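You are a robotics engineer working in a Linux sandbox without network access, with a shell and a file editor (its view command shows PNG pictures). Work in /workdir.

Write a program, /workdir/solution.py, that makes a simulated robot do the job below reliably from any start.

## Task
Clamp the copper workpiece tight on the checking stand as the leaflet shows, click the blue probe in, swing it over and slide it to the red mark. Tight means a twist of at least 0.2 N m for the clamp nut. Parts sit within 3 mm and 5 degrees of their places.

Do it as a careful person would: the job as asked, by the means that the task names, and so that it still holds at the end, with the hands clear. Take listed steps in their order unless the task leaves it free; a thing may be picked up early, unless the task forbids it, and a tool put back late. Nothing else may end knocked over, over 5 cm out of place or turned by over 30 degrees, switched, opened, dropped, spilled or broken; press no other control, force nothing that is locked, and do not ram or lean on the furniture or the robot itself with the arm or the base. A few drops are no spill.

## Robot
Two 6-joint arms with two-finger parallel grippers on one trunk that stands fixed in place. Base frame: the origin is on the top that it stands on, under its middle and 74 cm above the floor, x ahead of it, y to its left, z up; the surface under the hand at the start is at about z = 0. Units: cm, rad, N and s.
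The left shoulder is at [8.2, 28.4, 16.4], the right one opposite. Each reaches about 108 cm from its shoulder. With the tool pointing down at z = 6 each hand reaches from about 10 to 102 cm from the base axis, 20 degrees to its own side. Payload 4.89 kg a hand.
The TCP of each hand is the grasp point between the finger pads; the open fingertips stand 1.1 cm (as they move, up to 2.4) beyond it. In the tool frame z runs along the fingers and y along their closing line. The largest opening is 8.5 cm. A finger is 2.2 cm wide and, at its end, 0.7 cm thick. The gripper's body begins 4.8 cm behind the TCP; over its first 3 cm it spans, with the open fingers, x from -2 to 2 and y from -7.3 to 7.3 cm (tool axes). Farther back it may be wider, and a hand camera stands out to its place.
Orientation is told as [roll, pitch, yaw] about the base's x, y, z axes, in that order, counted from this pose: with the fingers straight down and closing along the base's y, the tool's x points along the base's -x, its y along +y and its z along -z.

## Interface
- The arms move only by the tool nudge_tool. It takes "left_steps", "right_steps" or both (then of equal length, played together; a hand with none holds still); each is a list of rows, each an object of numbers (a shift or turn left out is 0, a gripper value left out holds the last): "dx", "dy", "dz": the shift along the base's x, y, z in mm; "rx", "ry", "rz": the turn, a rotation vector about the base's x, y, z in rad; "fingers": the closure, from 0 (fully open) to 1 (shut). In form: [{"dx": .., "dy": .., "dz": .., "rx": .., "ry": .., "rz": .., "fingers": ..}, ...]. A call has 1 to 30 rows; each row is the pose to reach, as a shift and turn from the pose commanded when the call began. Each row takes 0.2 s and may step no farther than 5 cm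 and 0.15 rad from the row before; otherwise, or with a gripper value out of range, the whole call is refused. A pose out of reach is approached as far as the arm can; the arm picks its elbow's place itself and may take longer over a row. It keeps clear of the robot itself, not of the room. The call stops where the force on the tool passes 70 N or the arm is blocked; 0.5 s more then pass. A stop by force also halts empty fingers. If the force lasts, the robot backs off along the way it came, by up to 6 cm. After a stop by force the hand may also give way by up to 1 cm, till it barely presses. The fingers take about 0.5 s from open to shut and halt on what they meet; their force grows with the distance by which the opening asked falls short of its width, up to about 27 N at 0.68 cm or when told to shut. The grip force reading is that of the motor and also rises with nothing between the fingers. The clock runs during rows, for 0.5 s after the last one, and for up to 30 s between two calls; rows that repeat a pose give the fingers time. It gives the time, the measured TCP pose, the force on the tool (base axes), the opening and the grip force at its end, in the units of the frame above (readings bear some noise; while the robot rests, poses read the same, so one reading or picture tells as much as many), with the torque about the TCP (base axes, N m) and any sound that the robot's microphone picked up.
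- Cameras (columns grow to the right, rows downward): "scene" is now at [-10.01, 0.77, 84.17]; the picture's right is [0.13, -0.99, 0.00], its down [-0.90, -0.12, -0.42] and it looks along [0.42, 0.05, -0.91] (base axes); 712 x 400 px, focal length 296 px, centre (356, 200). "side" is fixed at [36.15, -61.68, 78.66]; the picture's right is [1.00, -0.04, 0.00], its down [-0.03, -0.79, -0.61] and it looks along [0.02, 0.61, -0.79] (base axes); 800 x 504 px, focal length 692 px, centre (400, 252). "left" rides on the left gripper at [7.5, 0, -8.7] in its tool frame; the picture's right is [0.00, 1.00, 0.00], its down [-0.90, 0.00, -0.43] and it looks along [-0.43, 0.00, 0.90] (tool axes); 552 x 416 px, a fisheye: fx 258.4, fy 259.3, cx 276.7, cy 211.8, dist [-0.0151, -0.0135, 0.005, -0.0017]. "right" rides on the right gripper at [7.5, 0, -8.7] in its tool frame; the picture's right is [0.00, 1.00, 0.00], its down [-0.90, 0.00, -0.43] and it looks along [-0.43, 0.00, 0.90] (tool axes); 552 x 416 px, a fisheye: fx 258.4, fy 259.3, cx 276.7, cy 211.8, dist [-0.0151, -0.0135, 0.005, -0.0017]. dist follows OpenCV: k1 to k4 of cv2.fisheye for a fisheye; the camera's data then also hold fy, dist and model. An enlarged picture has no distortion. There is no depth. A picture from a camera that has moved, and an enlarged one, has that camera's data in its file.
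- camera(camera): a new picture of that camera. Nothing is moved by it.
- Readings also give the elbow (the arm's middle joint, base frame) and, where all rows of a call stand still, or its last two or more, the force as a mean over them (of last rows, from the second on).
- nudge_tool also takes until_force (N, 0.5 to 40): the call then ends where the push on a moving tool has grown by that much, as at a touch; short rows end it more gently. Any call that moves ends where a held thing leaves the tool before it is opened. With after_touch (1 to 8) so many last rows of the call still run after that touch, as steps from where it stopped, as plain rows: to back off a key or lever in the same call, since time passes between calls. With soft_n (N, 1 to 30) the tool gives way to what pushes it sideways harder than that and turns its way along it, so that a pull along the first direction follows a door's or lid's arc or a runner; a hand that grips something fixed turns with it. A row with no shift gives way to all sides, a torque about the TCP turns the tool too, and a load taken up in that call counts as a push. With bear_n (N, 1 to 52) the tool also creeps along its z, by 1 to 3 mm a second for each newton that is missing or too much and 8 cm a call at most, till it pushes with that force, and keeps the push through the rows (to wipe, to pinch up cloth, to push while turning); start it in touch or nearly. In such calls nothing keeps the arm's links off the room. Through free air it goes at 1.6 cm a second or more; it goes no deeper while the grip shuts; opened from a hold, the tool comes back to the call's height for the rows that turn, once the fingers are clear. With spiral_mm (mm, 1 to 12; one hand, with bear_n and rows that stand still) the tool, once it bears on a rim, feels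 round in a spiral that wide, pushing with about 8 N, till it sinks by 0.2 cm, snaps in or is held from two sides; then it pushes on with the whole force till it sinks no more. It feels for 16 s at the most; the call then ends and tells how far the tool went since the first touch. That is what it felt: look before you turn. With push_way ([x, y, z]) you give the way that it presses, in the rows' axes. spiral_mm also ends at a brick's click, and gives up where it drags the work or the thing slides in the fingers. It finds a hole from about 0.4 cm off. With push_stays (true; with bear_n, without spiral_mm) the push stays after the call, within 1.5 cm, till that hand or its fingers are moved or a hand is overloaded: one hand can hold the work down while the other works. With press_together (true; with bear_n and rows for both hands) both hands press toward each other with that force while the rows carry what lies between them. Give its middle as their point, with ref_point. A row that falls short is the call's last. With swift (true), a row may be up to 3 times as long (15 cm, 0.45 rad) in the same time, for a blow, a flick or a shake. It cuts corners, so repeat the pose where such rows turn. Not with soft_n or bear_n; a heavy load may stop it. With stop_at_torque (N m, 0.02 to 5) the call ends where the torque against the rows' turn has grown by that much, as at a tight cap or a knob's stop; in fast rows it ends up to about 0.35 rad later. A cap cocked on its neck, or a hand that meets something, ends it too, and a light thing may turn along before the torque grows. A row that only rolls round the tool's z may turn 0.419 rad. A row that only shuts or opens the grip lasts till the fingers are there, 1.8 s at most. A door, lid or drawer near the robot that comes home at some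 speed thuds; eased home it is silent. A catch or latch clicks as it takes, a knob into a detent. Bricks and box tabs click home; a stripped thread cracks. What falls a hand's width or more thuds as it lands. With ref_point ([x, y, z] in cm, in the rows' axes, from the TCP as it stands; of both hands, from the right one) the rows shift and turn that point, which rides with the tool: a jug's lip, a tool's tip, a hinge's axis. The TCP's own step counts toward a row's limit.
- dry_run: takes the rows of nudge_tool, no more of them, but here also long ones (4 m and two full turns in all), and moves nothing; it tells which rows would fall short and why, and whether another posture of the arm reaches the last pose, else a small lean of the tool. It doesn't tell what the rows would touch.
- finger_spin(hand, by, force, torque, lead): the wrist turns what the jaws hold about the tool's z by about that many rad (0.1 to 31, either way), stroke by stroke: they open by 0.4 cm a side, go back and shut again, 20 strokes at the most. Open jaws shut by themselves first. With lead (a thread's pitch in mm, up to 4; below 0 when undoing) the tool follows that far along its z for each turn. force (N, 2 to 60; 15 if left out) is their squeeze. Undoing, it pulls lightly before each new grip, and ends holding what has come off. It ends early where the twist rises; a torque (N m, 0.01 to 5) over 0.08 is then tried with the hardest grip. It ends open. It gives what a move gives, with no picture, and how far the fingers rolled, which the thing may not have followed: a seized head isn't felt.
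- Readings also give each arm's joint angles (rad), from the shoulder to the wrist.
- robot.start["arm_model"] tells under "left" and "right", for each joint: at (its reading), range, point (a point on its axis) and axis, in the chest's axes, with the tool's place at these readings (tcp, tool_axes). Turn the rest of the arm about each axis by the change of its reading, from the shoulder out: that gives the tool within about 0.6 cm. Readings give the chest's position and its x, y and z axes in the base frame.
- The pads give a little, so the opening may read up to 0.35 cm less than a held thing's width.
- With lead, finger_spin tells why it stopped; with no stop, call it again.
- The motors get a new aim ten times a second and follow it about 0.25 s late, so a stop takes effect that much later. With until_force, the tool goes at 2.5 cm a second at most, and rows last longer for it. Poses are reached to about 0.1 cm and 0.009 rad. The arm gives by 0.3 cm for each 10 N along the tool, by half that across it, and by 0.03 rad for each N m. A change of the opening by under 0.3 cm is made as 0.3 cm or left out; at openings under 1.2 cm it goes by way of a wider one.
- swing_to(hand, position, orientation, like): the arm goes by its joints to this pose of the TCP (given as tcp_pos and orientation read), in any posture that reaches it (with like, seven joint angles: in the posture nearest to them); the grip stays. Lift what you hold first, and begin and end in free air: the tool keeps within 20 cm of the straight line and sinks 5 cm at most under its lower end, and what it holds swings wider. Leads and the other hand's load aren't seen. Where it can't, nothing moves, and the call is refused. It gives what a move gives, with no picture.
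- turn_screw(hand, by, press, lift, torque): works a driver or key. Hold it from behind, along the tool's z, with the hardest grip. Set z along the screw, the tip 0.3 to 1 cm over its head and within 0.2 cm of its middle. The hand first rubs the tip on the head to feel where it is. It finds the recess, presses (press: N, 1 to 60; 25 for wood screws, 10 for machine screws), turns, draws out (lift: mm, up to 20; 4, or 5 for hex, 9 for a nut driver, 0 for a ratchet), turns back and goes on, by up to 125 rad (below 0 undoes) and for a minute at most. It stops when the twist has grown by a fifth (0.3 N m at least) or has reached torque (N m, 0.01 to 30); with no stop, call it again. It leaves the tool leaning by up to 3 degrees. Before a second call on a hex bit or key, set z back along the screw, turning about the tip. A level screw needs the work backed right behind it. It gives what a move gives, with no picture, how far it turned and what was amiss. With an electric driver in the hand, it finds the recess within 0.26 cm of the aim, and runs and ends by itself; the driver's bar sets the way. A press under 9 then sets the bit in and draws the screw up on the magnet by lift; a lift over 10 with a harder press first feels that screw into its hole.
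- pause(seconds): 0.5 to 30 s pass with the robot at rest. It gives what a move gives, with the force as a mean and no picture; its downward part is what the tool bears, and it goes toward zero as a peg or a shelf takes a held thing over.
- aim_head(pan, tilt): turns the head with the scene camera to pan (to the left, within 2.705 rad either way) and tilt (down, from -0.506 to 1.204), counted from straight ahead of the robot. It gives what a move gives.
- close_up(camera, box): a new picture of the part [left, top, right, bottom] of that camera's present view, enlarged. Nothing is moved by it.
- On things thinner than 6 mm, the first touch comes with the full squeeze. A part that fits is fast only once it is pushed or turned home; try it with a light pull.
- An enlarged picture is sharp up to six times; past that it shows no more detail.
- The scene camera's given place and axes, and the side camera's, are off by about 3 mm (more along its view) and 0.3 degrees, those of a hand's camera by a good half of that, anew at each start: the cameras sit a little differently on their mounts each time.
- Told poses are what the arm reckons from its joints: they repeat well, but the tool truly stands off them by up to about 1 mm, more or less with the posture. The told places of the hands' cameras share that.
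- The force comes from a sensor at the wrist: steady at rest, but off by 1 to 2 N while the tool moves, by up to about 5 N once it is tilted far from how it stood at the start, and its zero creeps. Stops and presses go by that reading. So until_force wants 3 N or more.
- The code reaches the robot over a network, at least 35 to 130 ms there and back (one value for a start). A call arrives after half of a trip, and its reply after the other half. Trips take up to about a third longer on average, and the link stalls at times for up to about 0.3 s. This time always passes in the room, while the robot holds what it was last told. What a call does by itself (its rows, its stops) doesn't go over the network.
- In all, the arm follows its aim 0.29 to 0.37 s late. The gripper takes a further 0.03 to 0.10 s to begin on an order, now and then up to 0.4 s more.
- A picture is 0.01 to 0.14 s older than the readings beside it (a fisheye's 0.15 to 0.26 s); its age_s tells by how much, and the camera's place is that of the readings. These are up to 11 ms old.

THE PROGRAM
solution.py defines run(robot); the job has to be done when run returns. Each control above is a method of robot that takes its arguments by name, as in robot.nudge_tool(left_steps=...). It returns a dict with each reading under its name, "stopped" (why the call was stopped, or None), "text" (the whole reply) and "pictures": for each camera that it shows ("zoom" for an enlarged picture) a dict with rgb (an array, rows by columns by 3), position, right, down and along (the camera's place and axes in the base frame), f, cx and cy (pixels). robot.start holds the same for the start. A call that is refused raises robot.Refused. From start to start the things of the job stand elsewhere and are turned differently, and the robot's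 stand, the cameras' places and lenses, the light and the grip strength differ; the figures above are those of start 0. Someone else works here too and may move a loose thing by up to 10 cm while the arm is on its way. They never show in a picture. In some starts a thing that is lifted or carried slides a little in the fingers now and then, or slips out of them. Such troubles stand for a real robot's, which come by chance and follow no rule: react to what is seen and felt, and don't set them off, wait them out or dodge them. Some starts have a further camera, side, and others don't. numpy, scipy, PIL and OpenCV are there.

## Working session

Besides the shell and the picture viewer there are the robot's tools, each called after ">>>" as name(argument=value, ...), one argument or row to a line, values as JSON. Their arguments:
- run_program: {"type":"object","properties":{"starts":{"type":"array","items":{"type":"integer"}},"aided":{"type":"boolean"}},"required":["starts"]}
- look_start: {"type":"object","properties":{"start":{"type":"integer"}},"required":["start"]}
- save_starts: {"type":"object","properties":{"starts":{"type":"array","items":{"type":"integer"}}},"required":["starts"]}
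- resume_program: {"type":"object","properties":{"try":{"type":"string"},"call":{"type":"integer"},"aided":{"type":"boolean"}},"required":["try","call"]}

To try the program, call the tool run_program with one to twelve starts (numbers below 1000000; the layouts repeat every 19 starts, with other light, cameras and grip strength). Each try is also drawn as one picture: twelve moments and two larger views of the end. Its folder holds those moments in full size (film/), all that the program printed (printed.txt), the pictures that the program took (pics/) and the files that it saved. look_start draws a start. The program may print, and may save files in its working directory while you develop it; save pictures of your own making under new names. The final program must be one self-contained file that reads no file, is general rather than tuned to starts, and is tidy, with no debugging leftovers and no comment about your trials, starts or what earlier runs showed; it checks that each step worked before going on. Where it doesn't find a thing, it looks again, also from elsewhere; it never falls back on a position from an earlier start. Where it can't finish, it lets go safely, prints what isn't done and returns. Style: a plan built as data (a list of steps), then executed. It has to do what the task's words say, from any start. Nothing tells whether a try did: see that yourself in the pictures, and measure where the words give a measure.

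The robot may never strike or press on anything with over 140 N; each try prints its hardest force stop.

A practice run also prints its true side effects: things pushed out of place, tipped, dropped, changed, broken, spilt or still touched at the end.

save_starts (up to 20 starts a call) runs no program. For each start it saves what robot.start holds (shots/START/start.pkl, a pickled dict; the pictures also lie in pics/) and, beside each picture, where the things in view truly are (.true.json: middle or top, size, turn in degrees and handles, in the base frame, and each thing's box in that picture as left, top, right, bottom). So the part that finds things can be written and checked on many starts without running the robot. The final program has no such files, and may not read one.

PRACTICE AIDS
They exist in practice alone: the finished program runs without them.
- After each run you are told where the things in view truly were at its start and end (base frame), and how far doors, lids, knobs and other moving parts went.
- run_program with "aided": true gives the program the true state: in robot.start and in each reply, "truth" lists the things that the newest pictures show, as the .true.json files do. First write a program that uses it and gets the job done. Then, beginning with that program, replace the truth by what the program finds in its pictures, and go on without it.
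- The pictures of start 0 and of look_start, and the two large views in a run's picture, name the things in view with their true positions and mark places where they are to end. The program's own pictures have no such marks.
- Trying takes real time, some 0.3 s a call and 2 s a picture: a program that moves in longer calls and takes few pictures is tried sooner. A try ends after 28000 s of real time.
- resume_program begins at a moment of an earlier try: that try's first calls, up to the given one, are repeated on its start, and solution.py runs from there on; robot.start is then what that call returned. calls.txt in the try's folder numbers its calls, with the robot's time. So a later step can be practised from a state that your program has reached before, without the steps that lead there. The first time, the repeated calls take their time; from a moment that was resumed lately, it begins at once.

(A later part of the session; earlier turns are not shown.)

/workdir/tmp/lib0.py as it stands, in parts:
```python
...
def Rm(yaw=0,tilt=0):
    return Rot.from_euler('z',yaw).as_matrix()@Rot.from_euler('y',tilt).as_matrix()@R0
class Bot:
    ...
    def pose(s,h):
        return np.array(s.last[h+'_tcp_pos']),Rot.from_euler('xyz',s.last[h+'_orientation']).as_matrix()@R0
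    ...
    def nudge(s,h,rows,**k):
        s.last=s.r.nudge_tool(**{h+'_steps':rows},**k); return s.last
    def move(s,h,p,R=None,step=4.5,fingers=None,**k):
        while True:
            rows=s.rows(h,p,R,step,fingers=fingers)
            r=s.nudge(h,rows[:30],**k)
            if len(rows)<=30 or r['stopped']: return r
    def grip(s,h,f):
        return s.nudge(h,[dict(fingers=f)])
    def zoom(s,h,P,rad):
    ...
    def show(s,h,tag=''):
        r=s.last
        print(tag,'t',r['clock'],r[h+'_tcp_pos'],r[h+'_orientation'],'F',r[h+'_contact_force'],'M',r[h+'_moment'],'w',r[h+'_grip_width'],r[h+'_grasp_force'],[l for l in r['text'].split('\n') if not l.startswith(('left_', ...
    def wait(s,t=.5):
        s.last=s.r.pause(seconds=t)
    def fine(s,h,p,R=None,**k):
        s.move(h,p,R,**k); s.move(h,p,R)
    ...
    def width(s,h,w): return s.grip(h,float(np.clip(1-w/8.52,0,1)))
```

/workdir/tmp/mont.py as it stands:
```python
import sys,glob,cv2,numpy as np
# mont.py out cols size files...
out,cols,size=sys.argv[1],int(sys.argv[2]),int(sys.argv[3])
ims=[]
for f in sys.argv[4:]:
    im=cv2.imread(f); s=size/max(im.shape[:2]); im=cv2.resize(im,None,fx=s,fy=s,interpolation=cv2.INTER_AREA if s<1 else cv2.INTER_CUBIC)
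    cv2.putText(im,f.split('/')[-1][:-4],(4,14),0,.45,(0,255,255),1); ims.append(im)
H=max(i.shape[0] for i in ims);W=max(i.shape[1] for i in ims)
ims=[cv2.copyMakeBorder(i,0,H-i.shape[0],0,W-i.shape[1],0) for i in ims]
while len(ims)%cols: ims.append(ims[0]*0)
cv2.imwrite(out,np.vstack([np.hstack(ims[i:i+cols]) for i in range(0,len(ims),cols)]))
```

>>> resume_program(
  try="023_start0",
  call=149,
)

```text
start 0: the program ran to its end; ended at 342 s after 16 calls; force stops 0; side effects: gauging probe is still touched; picture: runs/024_start0/film.png
truly, at the start (base frame, cm): locating pin middle [25.7, 2.0, 1.5], turned 126.0 degrees; locating pin middle [15.8, -13.4, 1.5], turned -63.0 degrees; copper test workpiece middle [22.8, -8.9, 0.8], turned -103.0 degrees; clamp washer middle [44.5, 10.5, 2.1], turned -90.0 degrees; clamp nut middle [24.5, 27.4, 0.8], turned -8.0 degrees; gauging probe middle [27.0, -23.0, 6.6], turned -90.0 degrees; probe leaflet middle [57.9, -9.2, 13.3], turned -90.0 degrees; notebook middle [60.0, 35.0, 0.7], turned -84.0 degrees; swing arm middle [42.3, -15.3, 8.0], turned to 80.0 degrees (shut 0.0, open 80.0); probe slide middle [40.9, -16.8, 7.9], slid to 0.0 (shut 0.0, open 4.2)
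truly, at the end (base frame, cm): locating pin middle [33.0, -0.7, 2.1], turned 125.0 degrees; locating pin middle [33.0, -10.3, 2.1], turned -62.0 degrees; copper test workpiece middle [33.0, -5.5, 2.8], turned -90.0 degrees; clamp washer middle [33.0, -3.8, 3.4], turned -90.0 degrees; clamp nut middle [33.0, -3.9, 4.3], turned -149.0 degrees; gauging probe middle [39.6, -16.6, 9.8], turned -89.0 degrees; probe slide middle [40.9, -16.8, 7.9], slid to -0.0 (shut 0.0, open 4.2); swing arm middle [42.3, -15.3, 8.0], turned to 80.0 degrees (shut 0.0, open 80.0); probe leaflet middle [57.9, -9.2, 13.3], turned -90.0 degrees; scrap tray middle [36.0, -45.8, 1.5], turned -90.0 degrees; notebook middle [60.0, 35.0, 0.7], turned -84.0 degrees; clogged element middle [41.0, -57.0, 2.8], turned -90.0 degrees; new element middle [31.0, -57.0, 2.8], turned -90.0 degrees
truly, parts that move: swing arm turns from 0 (shut) to 80 (open) degrees: 80 at the start, 80 to 80 on the way, 80 at the end; probe slide slides from 0 (shut) to 42 (open) mm: 0 at the start, 0 to 0 on the way, -0 at the end
touch t 330.1 [39.66, -16.54, 15.21] [-0.005, 0.004, 0.002] F [-0.2, 0.3, 1.3] M [-0.04, -0.02, 0.02] w 2.28 27.1 ["stopped in row 26 (right hand): the force on the tool changed by as much as was asked; the commanded pose now lies on the row's line, as far along as the tool got"]
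bear6 t 333.5 [39.66, -16.54, 15.2] [-0.005, 0.004, 0.002] F [-1.3, -0.1, 5.5] M [-0.07, 0.02, 0.02] w 2.28 27.0 []
bear10 t 335.7 [39.66, -16.53, 15.19] [-0.005, 0.004, 0.002] F [-2.2, -0.7, 8.4] M [-0.06, 0.04, 0.01] w 2.28 26.5 []
bear14 t 337.9 [39.67, -16.53, 15.18] [-0.005, 0.005, 0.002] F [-3.1, -0.7, 13.6] M [-0.12, 0.12, 0.01] w 2.28 26.7 []
bear18 t 340.2 [39.67, -16.52, 15.17] [-0.007, 0.004, 0.001] F [-4.2, -1.1, 18.4] M [-0.15, 0.16, 0.01] w 2.28 27.1 []
bear22 t 342.4 [39.62, -16.59, 15.06] [-0.005, 0.002, 0.002] F [-5.3, -1.9, 19.1] M [-0.08, 0.04, 0.0] w 2.28 26.7 ['heard: snap']
```

```bash
cd /workdir; ls runs/024_start0/pics; cat runs/024_start0/calls.txt | tail -20; python tmp/mont.py tmp/m.png 2 552 runs/024_start0/pics/*.png
```

```text
181_zoom.json
181_zoom.png
187_zoom.json
187_zoom.png
188_right.json
188_right.png
191_zoom.json
191_zoom.png
198_zoom.json
198_zoom.png
146 316.9 s nudge_tool
147 317.9 s nudge_tool
148 319.0 s pause
149 319.0 s close_up
150 320.1 s pause
151 321.5 s nudge_tool
152 322.4 s nudge_tool
153 323.2 s nudge_tool
154 324.2 s pause
155 324.3 s close_up
156 324.3 s camera
157 330.1 s nudge_tool
158 331.2 s pause
159 331.2 s close_up
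160 333.5 s nudge_tool
161 335.7 s nudge_tool
162 337.9 s nudge_tool
163 340.2 s nudge_tool
164 342.4 s nudge_tool
165 342.4 s close_up
```

View /workdir/tmp/m.png

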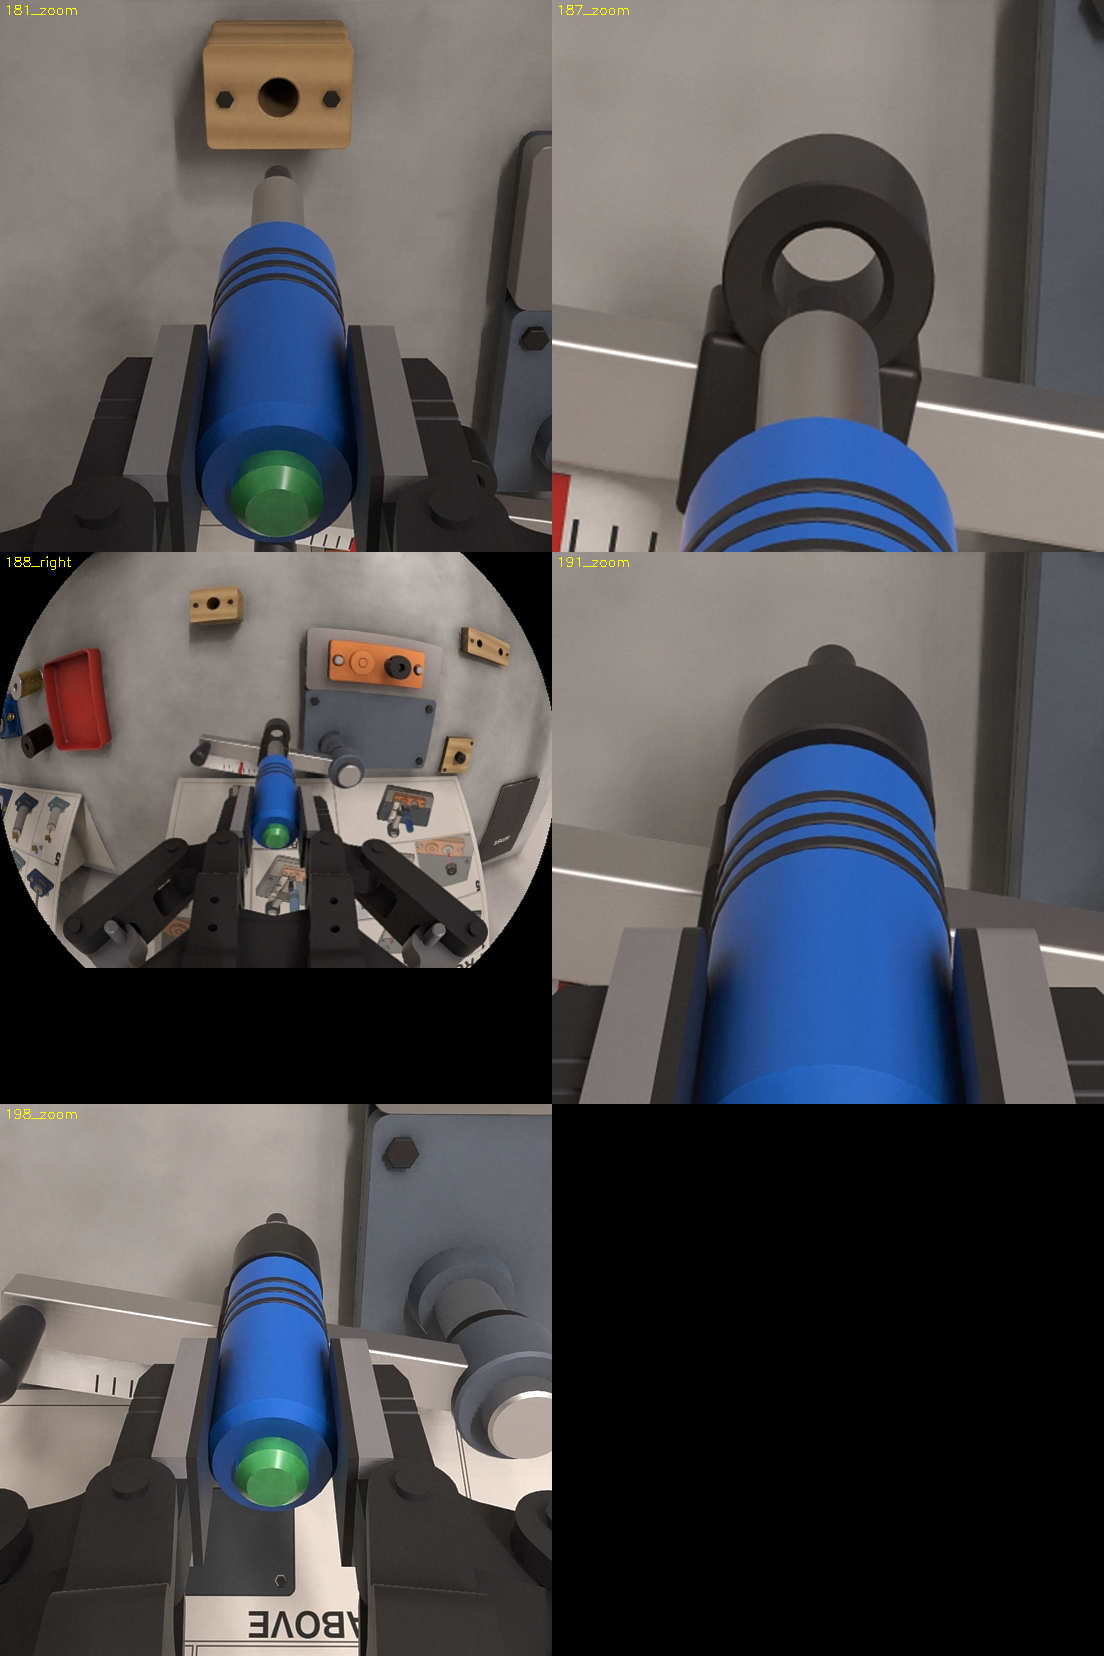

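View /workdir/runs/024_start0/film.png

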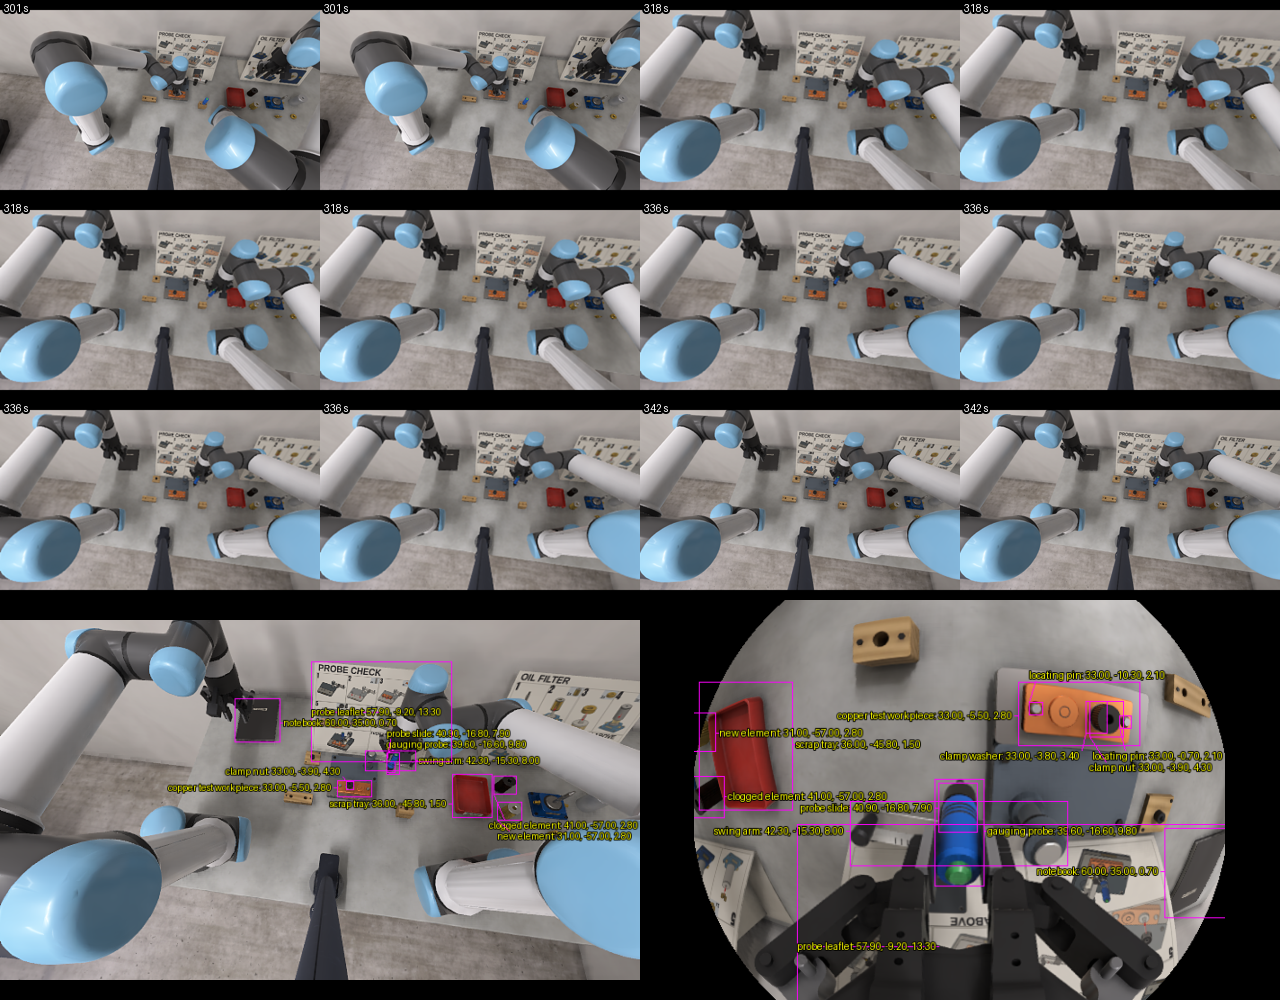

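```bash
cd /workdir; ls runs/001_start0/pics; python tmp/mont.py tmp/m.png 4 356 runs/001_start0/pics/*zoom.png
```

```text
000_left.json
000_left.png
000_right.json
000_right.png
000_scene.json
000_scene.png
000_side.json
000_side.png
001_zoom.json
001_zoom.png
002_zoom.json
002_zoom.png
003_zoom.json
003_zoom.png
004_zoom.json
004_zoom.png
005_zoom.json
005_zoom.png
006_zoom.json
006_zoom.png
007_zoom.json
007_zoom.png
008_zoom.json
008_zoom.png
```

View /workdir/tmp/m.png

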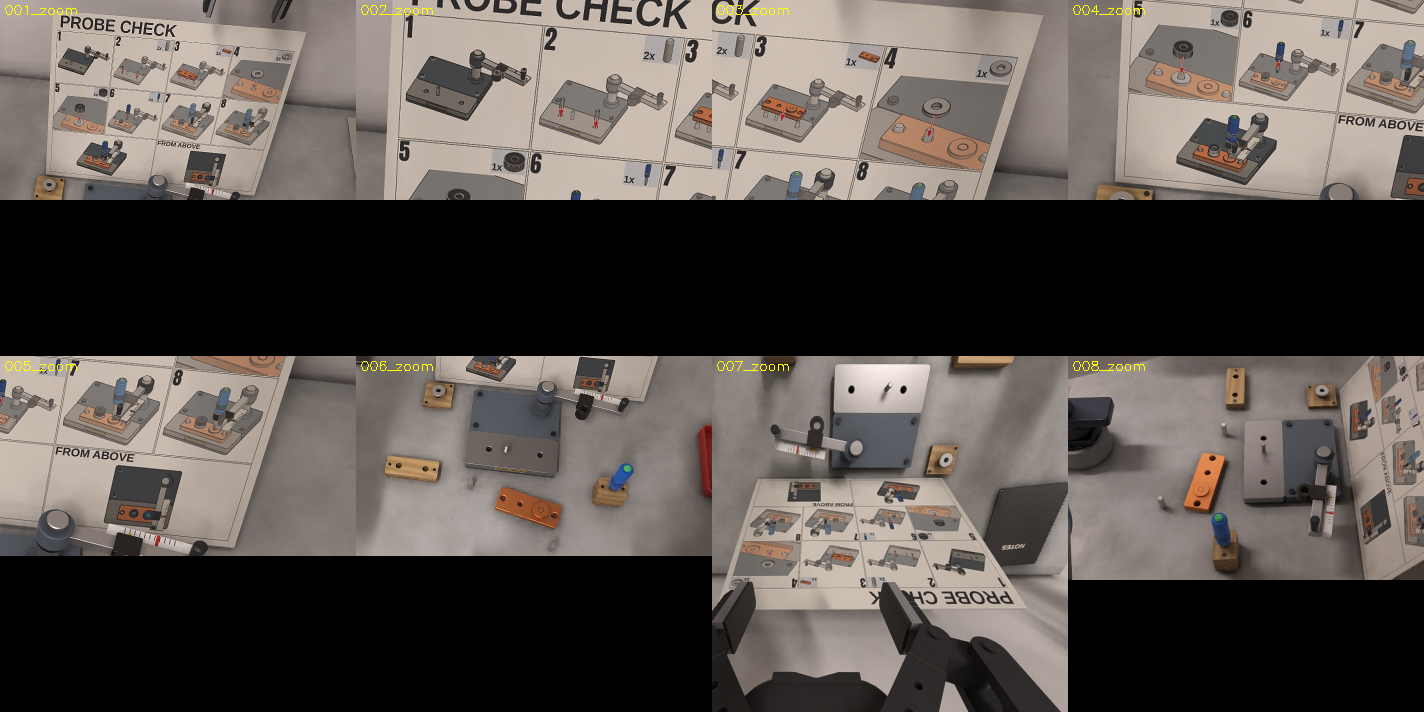

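```bash
cd /workdir; cat > tmp/e10.py <<'EOF'
def run(robot):
    b=Bot(robot); h='right'; K=(39.63,-16.6); PV=np.array([43,-9.9])
    b.wait()
    b.nudge(h,[{}]*4,bear_n=3); b.show(h,'relax')
    b.move(h,b.pose(h)[0]+[0,0,.0]); b.width(h,4); b.show(h,'open')
    b.move(h,[*K,22]); 
    def knob(a,r=13.4): return PV-r*np.array([np.cos(a),np.sin(a)])
    a=np.radians(80)
    b.move(h,[*knob(a),22],Rm(a)); b.wait(); b.zoom(h,[*knob(a),11],4)
    b.fine(h,[*knob(a),12.0],Rm(a)); b.show(h,'at knob'); b.grip(h,1); b.show(h,'grip'); b.zoom(h,[*knob(a),11],4)
    for d in (78,75,70,60,50,40,30,20,10,6,4,2,1,0,-1,-2):
        a=np.radians(d); r=b.move(h,[*knob(a),12.0],Rm(a),step=.5); 
        F=np.array(r[h+'_contact_force']); p=np.array(r[h+'_tcp_pos'])[:2]-PV
        print(d,'ang %.2f r %.2f'%(np.degrees(np.arctan2(-p[1],-p[0])),np.hypot(*p)),'Ft %.1f Fr %.1f Fz %.1f'%(F[:2]@[np.sin(a),-np.cos(a)],-F[:2]@[np.cos(a),np.sin(a)],F[2]),[l for l in r['text'].split('\n') if 'heard' in l or 'stop' in l])
    a=0;b.move(h,[*knob(a),12.0],Rm(a),step=.5)
    b.width(h,4); b.move(h,[*knob(a),22]); b.wait()
    b.move(h,[35.85,-7.74,22],Rm(0)); b.wait(); b.zoom(h,[34,-10,8],5)
    b.fine(h,[35.85,-7.74,13.5],Rm(0)); b.wait(); b.zoom(h,[34,-10,8],5)
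    b.grip(h,1); b.show(h,'grip')
    for d in (.2,.5,1,1.5,2,2.5,2.85):
        b.move(h,[35.85-d,-7.74,13.5],Rm(0),step=.25); b.show(h,'slide%.2f'%d)
    b.wait(); b.zoom(h,[33,-10,8],5)
    b.width(h,4); b.move(h,[33,-7.74,22]); b.wait(); b.zoom(h,[33,-11,8],4)
    b.move(h,[39,-12,22]); b.wait(); b.zoom(h,[33,-11,8],4)
EOF
cat tmp/lib0.py tmp/e10.py > solution.py
```

```text
(no output)
```

>>> resume_program(
  try="024_start0",
  call=164,
)

```text
start 0: the program ran to its end; ended at 399 s after 56 calls; force stops 0; side effects: none; picture: runs/025_start0/film.png
truly, at the start (base frame, cm): locating pin middle [25.7, 2.0, 1.5], turned 126.0 degrees; locating pin middle [15.8, -13.4, 1.5], turned -63.0 degrees; copper test workpiece middle [22.8, -8.9, 0.8], turned -103.0 degrees; clamp washer middle [44.5, 10.5, 2.1], turned -90.0 degrees; clamp nut middle [24.5, 27.4, 0.8], turned -8.0 degrees; gauging probe middle [27.0, -23.0, 6.6], turned -90.0 degrees; probe leaflet middle [57.9, -9.2, 13.3], turned -90.0 degrees; notebook middle [60.0, 35.0, 0.7], turned -84.0 degrees; swing arm middle [42.3, -15.3, 8.0], turned to 80.0 degrees (shut 0.0, open 80.0); probe slide middle [40.9, -16.8, 7.9], slid to 0.0 (shut 0.0, open 4.2)
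truly, at the end (base frame, cm): locating pin middle [33.0, -0.7, 2.1], turned 125.0 degrees; locating pin middle [33.0, -10.3, 2.1], turned -62.0 degrees; copper test workpiece middle [33.0, -5.5, 2.8], turned -90.0 degrees; clamp washer middle [33.0, -3.8, 3.4], turned -90.0 degrees; clamp nut middle [33.0, -3.9, 4.3], turned -149.0 degrees; gauging probe middle [32.9, -7.8, 9.8], turned -169.0 degrees; swing arm middle [37.6, -10.1, 8.0], turned to 0.3 degrees (shut 0.0, open 80.0); probe slide middle [32.9, -9.1, 7.9], slid to 2.9 (shut 0.0, open 4.2); probe leaflet middle [57.9, -9.2, 13.3], turned -90.0 degrees; notebook middle [60.0, 35.0, 0.7], turned -84.0 degrees; scrap tray middle [36.0, -45.8, 1.5], turned -90.0 degrees
truly, parts that move: swing arm turns from 0 (shut) to 80 (open) degrees: 80 at the start, -0 to 80 on the way, 0.3 at the end; probe slide slides from 0 (shut) to 42 (open) mm: 0 at the start, 0 to 29 on the way, 29 at the end
relax t 344.9 [39.6, -16.59, 15.06] [-0.005, 0.002, 0.002] F [-0.7, -0.3, 3.7] M [-0.01, -0.05, 0.0] w 2.28 26.5 []
open t 346.8 [39.61, -16.59, 14.95] [-0.005, 0.002, 0.002] F [-0.7, 0.1, 1.0] M [-0.02, -0.11, 0.01] w 4.0 0.0 []
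at knob t 353.7 [40.75, -23.19, 11.98] [0.0, 0.002, 1.393] F [-0.3, 0.0, 0.2] M [-0.02, -0.04, 0.01] w 4.0 0.0 []
grip t 354.8 [40.7, -23.16, 12.05] [0.002, 0.002, 1.395] F [-3.7, 0.8, 0.4] M [-0.07, -0.13, 0.06] w 1.36 26.8 []
78 ang 78.42 r 13.45 Ft 1.3 Fr 2.9 Fz 2.5 []
75 ang 75.14 r 13.45 Ft 1.8 Fr 5.7 Fz 2.5 []
70 ang 70.02 r 13.46 Ft 2.7 Fr 5.5 Fz 5.7 []
60 ang 59.65 r 13.40 Ft 2.4 Fr 8.9 Fz 5.7 []
50 ang 50.11 r 13.41 Ft 1.8 Fr 7.3 Fz 9.6 []
40 ang 39.75 r 13.37 Ft 1.7 Fr 7.5 Fz 9.0 []
30 ang 29.98 r 13.37 Ft 1.1 Fr 5.3 Fz 9.3 []
20 ang 19.71 r 13.37 Ft 1.8 Fr 4.1 Fz 9.1 []
10 ang 9.96 r 13.35 Ft 2.2 Fr 0.7 Fz 7.3 []
6 ang 6.03 r 13.33 Ft 2.6 Fr -1.1 Fz 8.0 []
4 ang 3.86 r 13.36 Ft 3.0 Fr -1.4 Fz 7.6 []
2 ang 2.01 r 13.37 Ft 1.4 Fr -4.5 Fz 6.4 []
1 ang 0.90 r 13.38 Ft 1.6 Fr -4.1 Fz 6.0 []
0 ang 0.13 r 13.35 Ft 1.2 Fr -4.5 Fz 6.5 []
-1 ang -0.00 r 13.34 Ft 10.1 Fr -9.3 Fz 7.6 []
-2 ang -0.04 r 13.36 Ft 25.0 Fr -10.9 Fz 9.1 []
grip t 384.7 [35.87, -7.79, 13.53] [0.003, 0.002, 0.002] F [-1.5, 1.7, 1.2] M [0.02, -0.02, 0.01] w 2.24 27.1 []
slide0.20 t 385.5 [35.77, -7.77, 13.53] [0.001, -0.002, 0.002] F [2.4, -2.1, 2.3] M [0.04, -0.07, 0.02] w 2.24 27.1 []
slide0.50 t 386.6 [35.39, -7.78, 13.54] [0.0, -0.004, -0.007] F [2.8, -1.5, 2.5] M [-0.02, -0.03, 0.02] w 2.24 26.9 []
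slide1.00 t 388.0 [34.81, -7.75, 13.51] [0.0, -0.005, -0.002] F [2.8, -2.7, 4.9] M [0.11, -0.12, -0.03] w 2.24 26.8 []
slide1.50 t 389.0 [34.33, -7.72, 13.52] [0.0, -0.003, 0.004] F [2.8, -1.8, 4.8] M [0.0, -0.18, -0.05] w 2.24 26.2 []
slide2.00 t 390.1 [33.86, -7.71, 13.53] [-0.002, 0.006, -0.002] F [2.0, -2.0, 5.2] M [0.0, -0.18, 0.01] w 2.24 26.4 []
slide2.50 t 391.3 [33.41, -7.69, 13.54] [-0.002, 0.004, -0.002] F [2.9, -2.0, 5.0] M [0.04, 0.01, 0.01] w 2.24 26.9 []
slide2.85 t 392.4 [32.99, -7.73, 13.53] [0.0, 0.0, 0.005] F [2.6, 0.9, 4.9] M [0.0, -0.02, -0.03] w 2.24 26.8 []
```

```bash
cd /workdir; python tmp/mont.py tmp/m.png 3 460 $(ls runs/025_start0/pics/*.png | tail -7)
```

```text
(no output)
```

View /workdir/tmp/m.png

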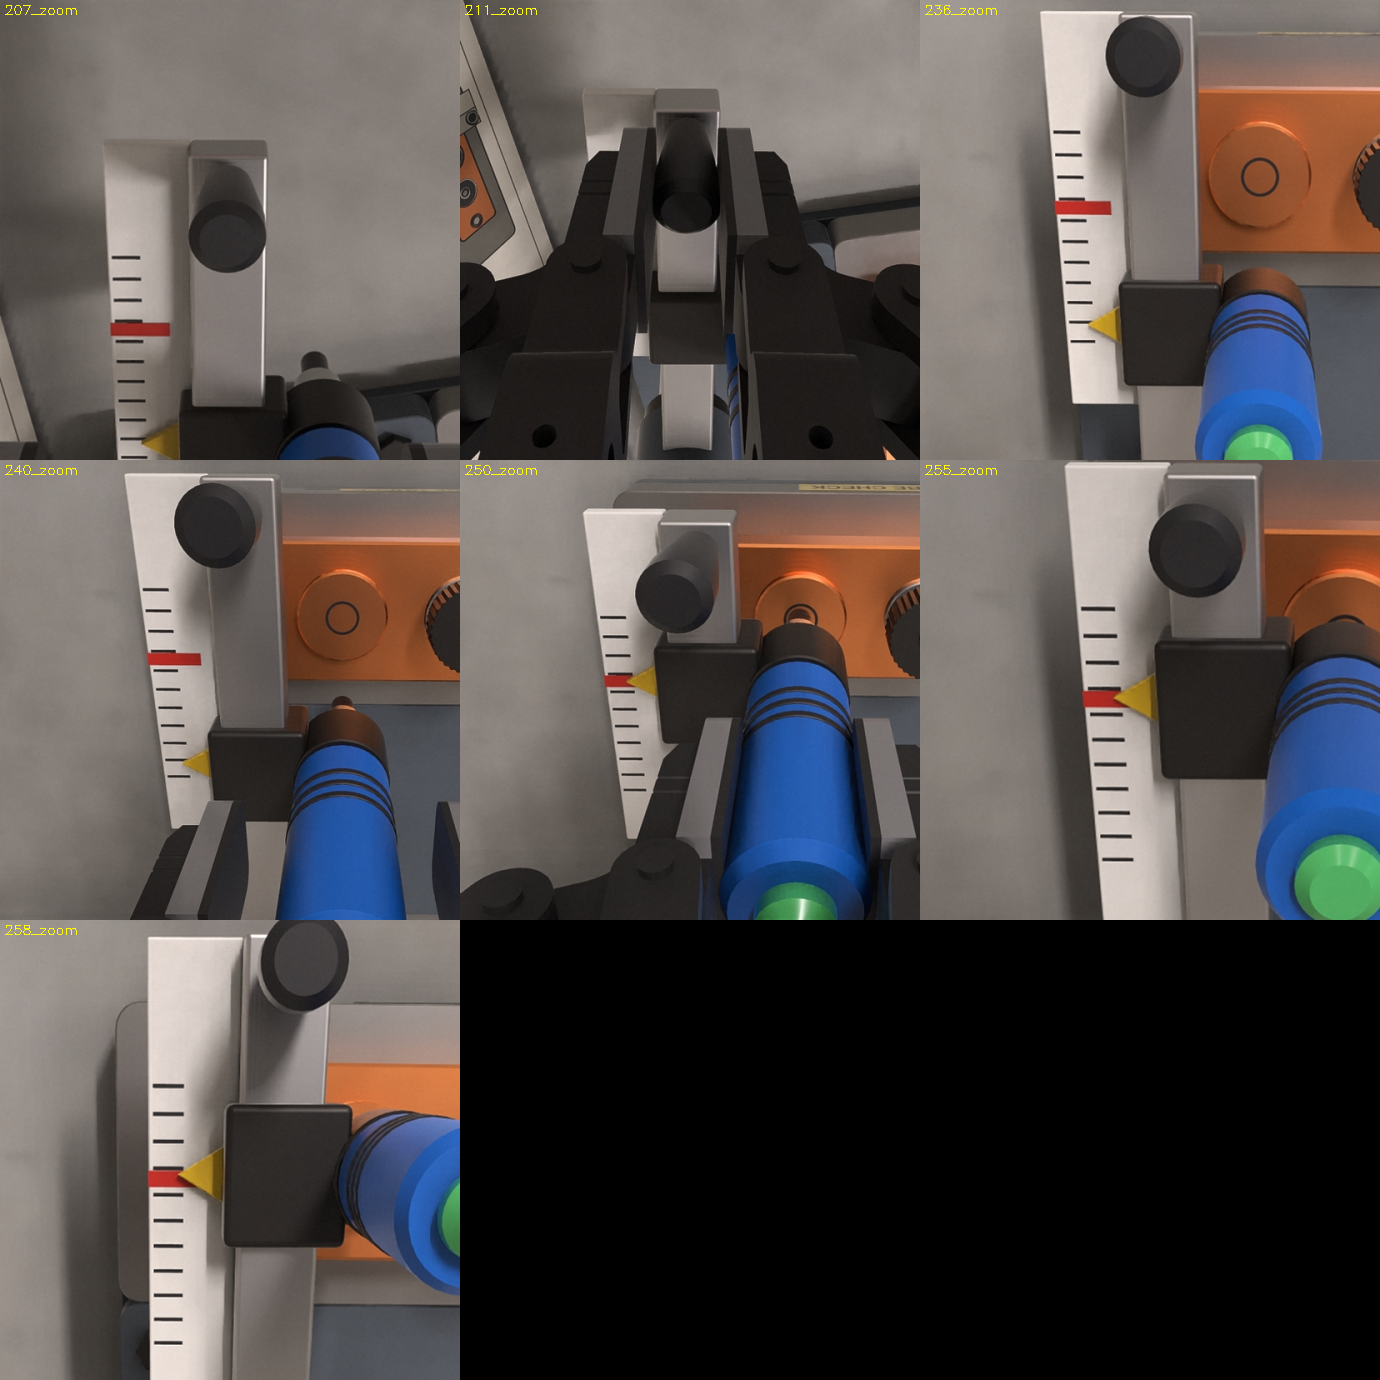

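```bash
cd /workdir
python - <<'EOF'
import pickle,json,numpy as np
for n in (0,1,7):
    s=pickle.load(open(f'shots/{n}/start.pkl','rb'))
    if n==0:
        print([k for k in s]); print(json.dumps(s['arm_model'])); print(s['text'][-600:] if 'text' in s else '')
        print({k:(v if k!='rgb' else v.shape) for k,v in s['pictures']['left'].items()})
    print(s['chest position'],s['arm_model']['left'][list(s['arm_model']['left'])[0]] if n else '')
EOF
cat tmp/tri.py; cat runs/025_start0/pics/258_zoom.json
```

```text
['stopped', 'text', 'clock', 'left_tcp_pos', 'left_orientation', 'left_contact_force', 'left_moment', 'left_grip_width', 'left_grasp_force', 'left_joint angles', 'left_elbow', 'right_tcp_pos', 'right_orientation', 'right_contact_force', 'right_moment', 'right_grip_width', 'right_grasp_force', 'right_joint angles', 'right_elbow', 'chest position', 'chest axes', 'head pan, tilt', 'pictures', 'arm_model']
{"left": {"at": [-0.1576, 0.07749, 0.0, 1.58441, 1.66138, 1.5701, -0.15743], "range": [[-2.96706, 2.96706], [-1.65806, 1.95477], [0.0, 0.0], [0.03491, 2.86234], [-1.15192, 4.76475], [-2.96706, 2.96706], [-3.05433, 3.05433]], "point": [[6.0, 42.0, 0.0], [8.17, 28.37, 0.0], [8.17, 28.37, 0.0], [9.36, 41.83, 42.38], [47.91, 47.95, 38.81], [49.91, 35.41, 38.81], [59.78, 36.97, 28.81]], "axis": [[0.0, 0.0, -1.0], [-0.1569, 0.9876, 0.0], [0.0, 0.0, 0.0], [-0.1569, 0.9876, 0.0], [0.1569, -0.9876, 0.0], [0.9876, 0.1569, -0.0004], [0.0003, 0.0007, 1.0]], "slides": [false, false, false, false, false, false, false], "tcp": [59.77, 36.96, 14.6], "tool_axes": [[-1.0, -0.0001, 0.0003], [-0.0001, 1.0, -0.0007], [-0.0003, -0.0007, -1.0]]}, "right": {"at": [0.24365, 0.07854, 0.0, 1.43571, 1.51495, 1.57045, 0.24382], "range": [[-2.96706, 2.96706], [-1.65806, 1.95477], [0.0,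 0.0], [0.03491, 2.86234], [-1.15192, 4.76475], [-2.96706, 2.96706], [-3.05433, 3.05433]], "point": [[6.0, -42.0, 0.0], [2.67, -28.61, 0.0], [2.67, -28.61, 0.0], [9.06, -40.52, 42.37], [47.05, -31.08, 44.59], [43.98, -18.75, 44.59], [53.69, -16.33, 34.6]], "axis": [[0.0, 0.0, 1.0], [-0.2412, 0.9705, 0.0], [0.0, 0.0, 0.0], [-0.2412, 0.9705, 0.0], [0.2412, -0.9705, 0.0], [-0.9705, -0.2412, -0.0007], [0.0006, 0.0004, -1.0]], "slides": [false, false, false, false, false, false, false], "tcp": [53.7, -16.33, 20.39], "tool_axes": [[-1.0, 0.0001, -0.0006], [0.0001, 1.0, 0.0004], [0.0006, 0.0004, -1.0]]}}
0.0, 0.0]
left_moment: [0.0, 0.0, 0.0]
left_grip_width: 8.52
left_grasp_force: 0.1
left_joint angles: [-0.157, 0.077, 0.0, 1.585, 1.662, 1.571, -0.157]
left_elbow: [9.41, 41.8, 58.81]
right_tcp_pos: [53.7, -16.32, 36.79]
right_orientation: [0.0, 0.0, 0.0]
right_contact_force: [0.0, 0.0, 0.0]
right_moment: [0.0, 0.0, 0.0]
right_grip_width: 8.52
right_grasp_force: 0.1
right_joint angles: [0.244, 0.079, 0.0, 1.436, 1.515, 1.571, 0.244]
right_elbow: [9.09, -40.51, 58.79]
chest position: [-0.01, 0.0, 16.4]
chest axes: [[1.0, 0.0, 0.0], [0.0, 1.0, 0.0], [0.0, 0.0, 1.0]]
head pan, tilt: [0.127, 1.14]
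{'position': array([52.29, 37.03, 39.81]), 'right': array([-1.7e-03,  1.0e+00, -5.0e-04]), 'down': array([0.903 , 0.0017, 0.4295]), 'along': array([ 4.295e-01,  3.000e-04, -9.030e-01]), 'f': 258.4, 'cx': 276.7, 'cy': 211.8, 'fy': 259.3, 'dist': array([-0.0151, -0.0135,  0.005 , -0.0017]), 'model': 'fisheye', 'age_s': 0.169, 'rgb': (416, 552, 3)}
[-0.01, 0.0, 16.4] 
[0.0, 0.0, 16.41] [0.01833, -0.0007, 0.0, 1.49365, 1.4933, 1.57516, 0.01257]
[0.0, 0.02, 16.4] [0.07278, 0.21625, 0.0, 1.48964, 1.70554, 1.57062, 0.07313]
import json,numpy as np
def cam(run,n):
    import glob
    return json.load(open(glob.glob(f'runs/{run}*/pics/{n:03d}_*.json')[0]))
def ray(c,u,v):
    d=np.array(c['along'])+np.array(c['right'])*(u-c['cx'])/c['f']+np.array(c['down'])*(v-c['cy'])/c['f']
    return np.array(c['position']),d/np.linalg.norm(d)
def tri(run,*obs):
    A=np.zeros((3,3));b=np.zeros(3);rs=[]
    for n,u,v in obs:
        o,d=ray(cam(run,n),u,v);M=np.eye(3)-np.outer(d,d);A+=M;b+=M@o;rs.append((o,M))
    p=np.linalg.solve(A,b);return np.round(p,2),np.round([np.linalg.norm(M@(p-o)) for o,M in rs],2)
def onz(run,n,u,v,z):
    o,d=ray(cam(run,n),u,v);return np.round(o+d*(z-o[2])/d[2],2)
{"position": [31.45, -11.96, 30.85], "right": [-0.008, 1.0, -0.0002], "down": [0.9033, 0.0073, 0.4291], "along": [0.4291, 0.0032, -0.9033], "f": 1287.0, "cx": 209.8, "cy": 812.4, "age_s": 0.216}
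```

View /workdir/tmp/ov1.png

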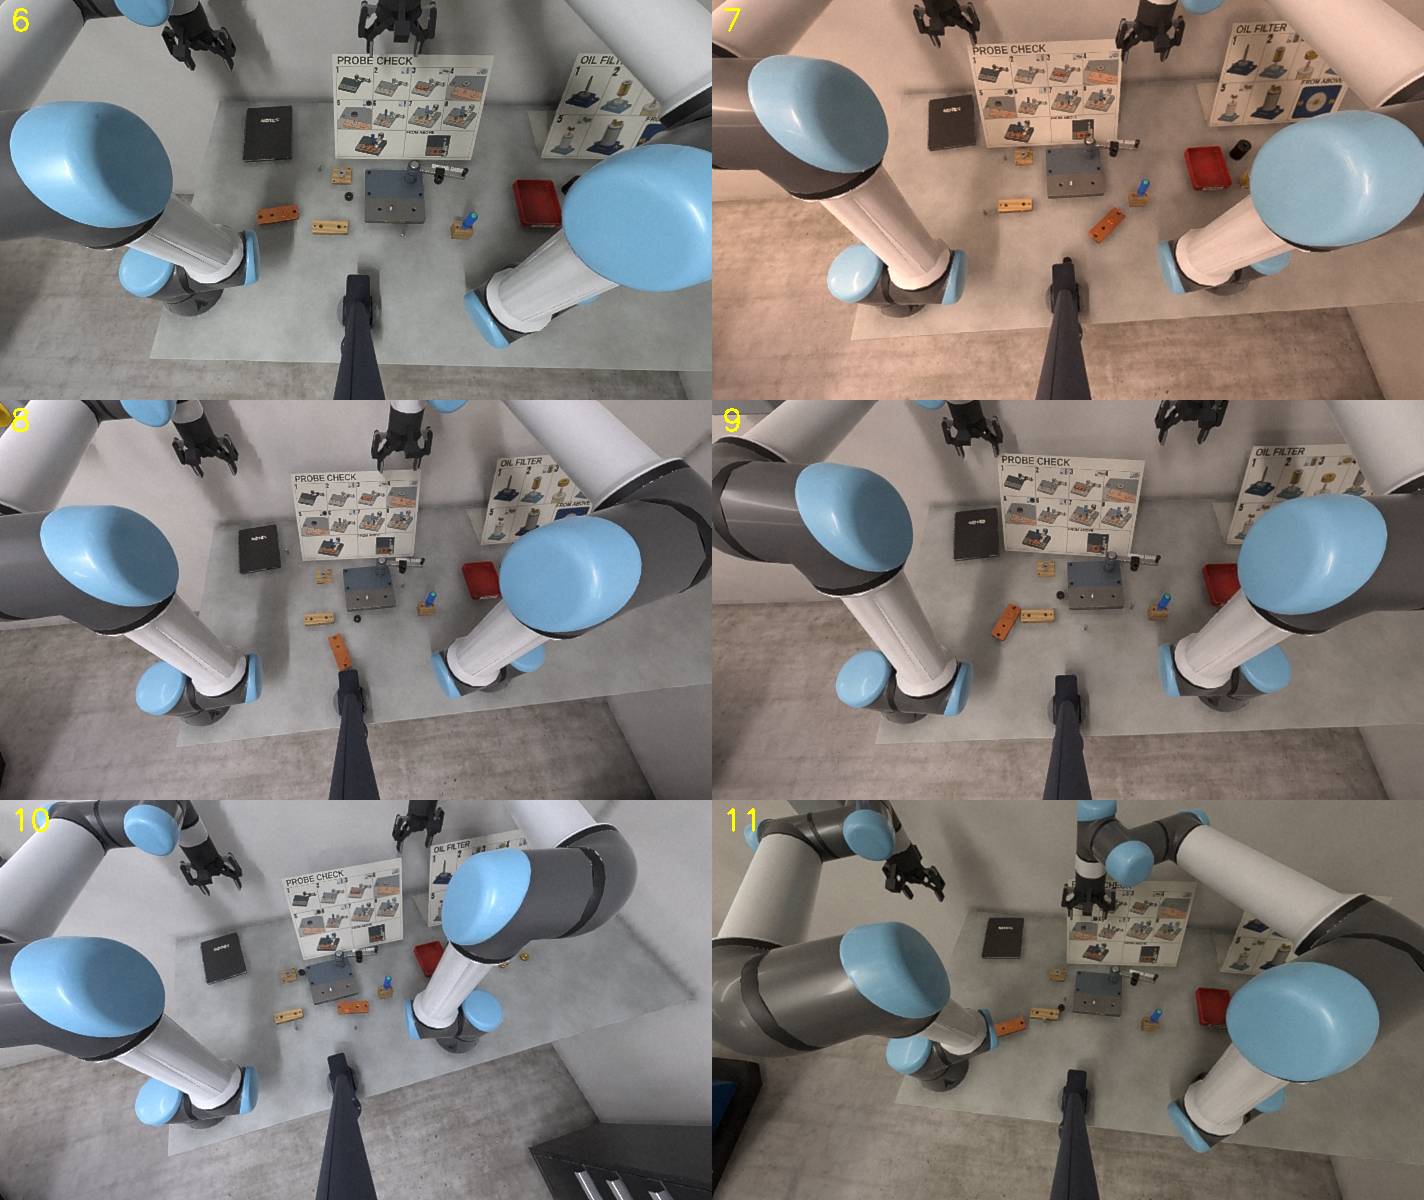

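```bash
cd /workdir; mkdir -p src; cat > tmp/collect.py <<'EOF'
def run(robot):
    import json
    b=Bot(robot); log=[]
    def note(tag,**k): log.append(dict(tag=tag,clock=b.last['clock'],**k))
    truth={}
    def keep(r):
        for t in r.get('truth',[]): truth.setdefault((t['name'],round(t['centre'][0]),round(t['centre'][1])),t)
    keep(robot.start)
    for h in('left','right'):
        p,R=b.pose(h); b.move(h,[p[0],p[1],max(p[2],42)])
    for h,s in(('left',1),('right',-1)): b.move(h,[48,s*26,44],Rm(0))
    robot.aim_head(pan=0,tilt=1.1); b.wait()
    r=robot.camera(camera='scene'); keep(r); c=r['pictures']['scene']
    def proj(P):
        v=np.array(P,float)-c['position']; z=v@c['along']
        return np.stack([c['cx']+c['f']*(v@c['right'])/z,c['cy']+c['f']*(v@c['down'])/z],-1)
    def tile(x0,x1,y0,y1,z1=0):
        q=proj([[x,y,z] for x in(x0,x1) for y in(y0,y1) for z in (0,z1)])
        lo=np.maximum(q.min(0),0); hi=np.minimum(q.max(0),[712,400])
        r=robot.close_up(camera='scene',box=[int(v) for v in(*lo,*hi)]); keep(r)
    tile(2,72,-45,50,12)
    for x0,x1 in((2,26),(22,47),(43,70)):
        for y0,y1 in((-38,5),(0,44)): tile(x0,x1,y0,y1,3)
    T=list(truth.values())
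    pv=[t for t in T if t['name']=='clamp washer'][0]['centre']; S=np.array([pv[0]-1.5-5.25,pv[1]-20.4+5,2])
    b.move('right',[45,-50,38]); b.move('left',[45,50,38])
    for h,s in(('left',1),('right',-1)):
        b.move(h,[S[0]-2,S[1]+s*3,34],Rm(0))
        for yaw,z in((0,26),(1.5,17),(0,17),(-1.5,17)):
            b.move(h,[S[0]-2,S[1],z],Rm(yaw)); b.wait(); b.zoom(h,S,11)
        b.move(h,[S[0],S[1],22],Rm(0))
        if h=='right':
            b.move(h,[S[0]+3,S[1]-12,22],Rm(0)); b.wait(); b.zoom(h,[S[0]+3,S[1]-12,9],9)
        b.width(h,4)
        for t in T:
            if t['name'] not in('locating pin','copper test workpiece','clamp washer','clamp nut','gauging probe'): continue
            P=np.array(t['centre'])
            if (P[1]>-3)!=(h=='left') or P[0]>48: continue
            z={'gauging probe':20,'copper test workpiece':13}.get(t['name'],12)
            if np.hypot(P[0]-S[0]-4,P[1]-S[1]+10)<14 or np.hypot(P[0]-S[0]+10.75,P[1]-S[1]+18)<12: z=max(z,17)
            b.move(h,[*b.pose(h)[0][:2],22])
            rows=[b.rows(h,[*P[:2],zz],Rm(0),step=400,rstep=4)[0] for zz in(22,z)]
            if 'every row' not in robot.dry_run(**{h+'_steps':rows})['text']: continue
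            b.move(h,[*P[:2],22]); b.move(h,[*P[:2],z],Rm(0)); b.wait()
            b.zoom(h,P+[0,0,3*(t['name']=='gauging probe')],8 if t['name']=='copper test workpiece' else 4.5)
        b.move(h,[*b.pose(h)[0][:2],24]); b.move(h,[35,s*10,36]); b.move(h,[45,s*50,38],Rm(0),fingers=0)
    json.dump(T,open('truth.json','w'),default=lambda a:np.asarray(a).tolist())
EOF
cat tmp/lib0.py tmp/collect.py > solution.py
```

```text
(no output)
```

>>> run_program(
  starts=[19,25],
  aided=true,
)

```text
start 19: the program ran to its end; ended at 102 s after 91 calls; force stops 0; side effects: none; picture: runs/026_start19/film.png
truly, at the start (base frame, cm): locating pin middle [25.7, 2.0, 1.5], turned 126.0 degrees; locating pin middle [15.8, -13.4, 1.5], turned -63.0 degrees; copper test workpiece middle [22.8, -8.9, 0.8], turned -103.0 degrees; clamp washer middle [44.5, 10.5, 2.1], turned -90.0 degrees; clamp nut middle [24.5, 27.4, 0.8], turned -8.0 degrees; gauging probe middle [27.0, -23.0, 6.6], turned -90.0 degrees; probe leaflet middle [57.9, -9.2, 13.3], turned -90.0 degrees; swing arm middle [42.3, -15.3, 8.0], turned to 80.0 degrees (shut 0.0, open 80.0); probe slide middle [40.9, -16.8, 7.9], slid to 0.0 (shut 0.0, open 4.2); notebook middle [60.0, 35.0, 0.7], turned -84.0 degrees
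truly, at the end (base frame, cm): locating pin middle [25.7, 2.0, 1.5], turned 126.0 degrees; locating pin middle [15.8, -13.4, 1.5], turned -63.0 degrees; copper test workpiece middle [22.8, -8.9, 0.8], turned -103.0 degrees; clamp washer middle [44.5, 10.5, 2.1], turned -90.0 degrees; clamp nut middle [24.5, 27.4, 0.8], turned -8.0 degrees; gauging probe middle [27.0, -23.0, 6.6], turned -90.0 degrees; clogged element middle [41.0, -57.0, 2.8], turned -90.0 degrees; new element middle [31.0, -57.0, 2.8], turned -90.0 degrees; scrap tray middle [36.0, -45.8, 1.5], turned -90.0 degrees; filter leaflet middle [61.9, -72.0, 13.3], turned -90.0 degrees; notebook middle [60.0, 35.0, 0.7], turned -84.0 degrees; probe slide middle [40.9, -16.8, 7.9], slid to 0.0 (shut 0.0, open 4.2)
truly, parts that move: swing arm turns from 0 (shut) to 80 (open) degrees: 80 at the start, 80 to 80 on the way, 80 at the end; probe slide slides from 0 (shut) to 42 (open) mm: 0 at the start, 0 to 0 on the way, 0 at the end

start 25: the program ran to its end; ended at 101 s after 91 calls; force stops 0; side effects: none; picture: runs/026_start25/film.png
truly, at the start (base frame, cm): locating pin middle [41.4, 12.3, 1.5], turned -6.0 degrees; locating pin middle [22.0, -12.5, 0.5], turned -117.0 degrees; copper test workpiece middle [26.2, 23.1, 0.8], turned -79.0 degrees; clamp washer middle [39.5, 5.5, 2.1], turned -90.0 degrees; clamp nut middle [32.3, 3.1, 0.8], turned 31.0 degrees; gauging probe middle [22.0, -28.0, 6.6], turned -90.0 degrees; probe leaflet middle [55.5, -13.2, 13.3], turned -90.0 degrees; swing arm middle [37.3, -20.3, 8.0], turned to 80.0 degrees (shut 0.0, open 80.0); probe slide middle [35.9, -21.8, 7.9], slid to 0.0 (shut 0.0, open 4.2); notebook middle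 [55.0, 30.0, 0.7], turned -84.0 degrees
truly, at the end (base frame, cm): locating pin middle [41.4, 12.3, 1.5], turned -6.0 degrees; locating pin middle [22.0, -12.5, 0.5], turned -117.0 degrees; copper test workpiece middle [26.2, 23.1, 0.8], turned -79.0 degrees; clamp washer middle [39.5, 5.5, 2.1], turned -90.0 degrees; clamp nut middle [32.3, 3.1, 0.8], turned 31.0 degrees; gauging probe middle [22.0, -28.0, 6.6], turned -90.0 degrees; clogged element middle [36.0, -62.0, 2.8], turned -90.0 degrees; scrap tray middle [31.0, -50.8, 1.5], turned -90.0 degrees; filter leaflet middle [56.9, -77.0, 13.3], turned -90.0 degrees; new element middle [26.0, -62.0, 2.8], turned -90.0 degrees; probe slide middle [35.9, -21.8, 7.9], slid to 0.0 (shut 0.0, open 4.2); swing arm middle [37.3, -20.3, 8.0], turned to 80.0 degrees (shut 0.0, open 80.0); notebook middle [55.0, 30.0, 0.7], turned -84.0 degrees
truly, parts that move: swing arm turns from 0 (shut) to 80 (open) degrees: 80 at the start, 80 to 80 on the way, 80 at the end; probe slide slides from 0 (shut) to 42 (open) mm: 0 at the start, 0 to 0 on the way, 0 at the end
```

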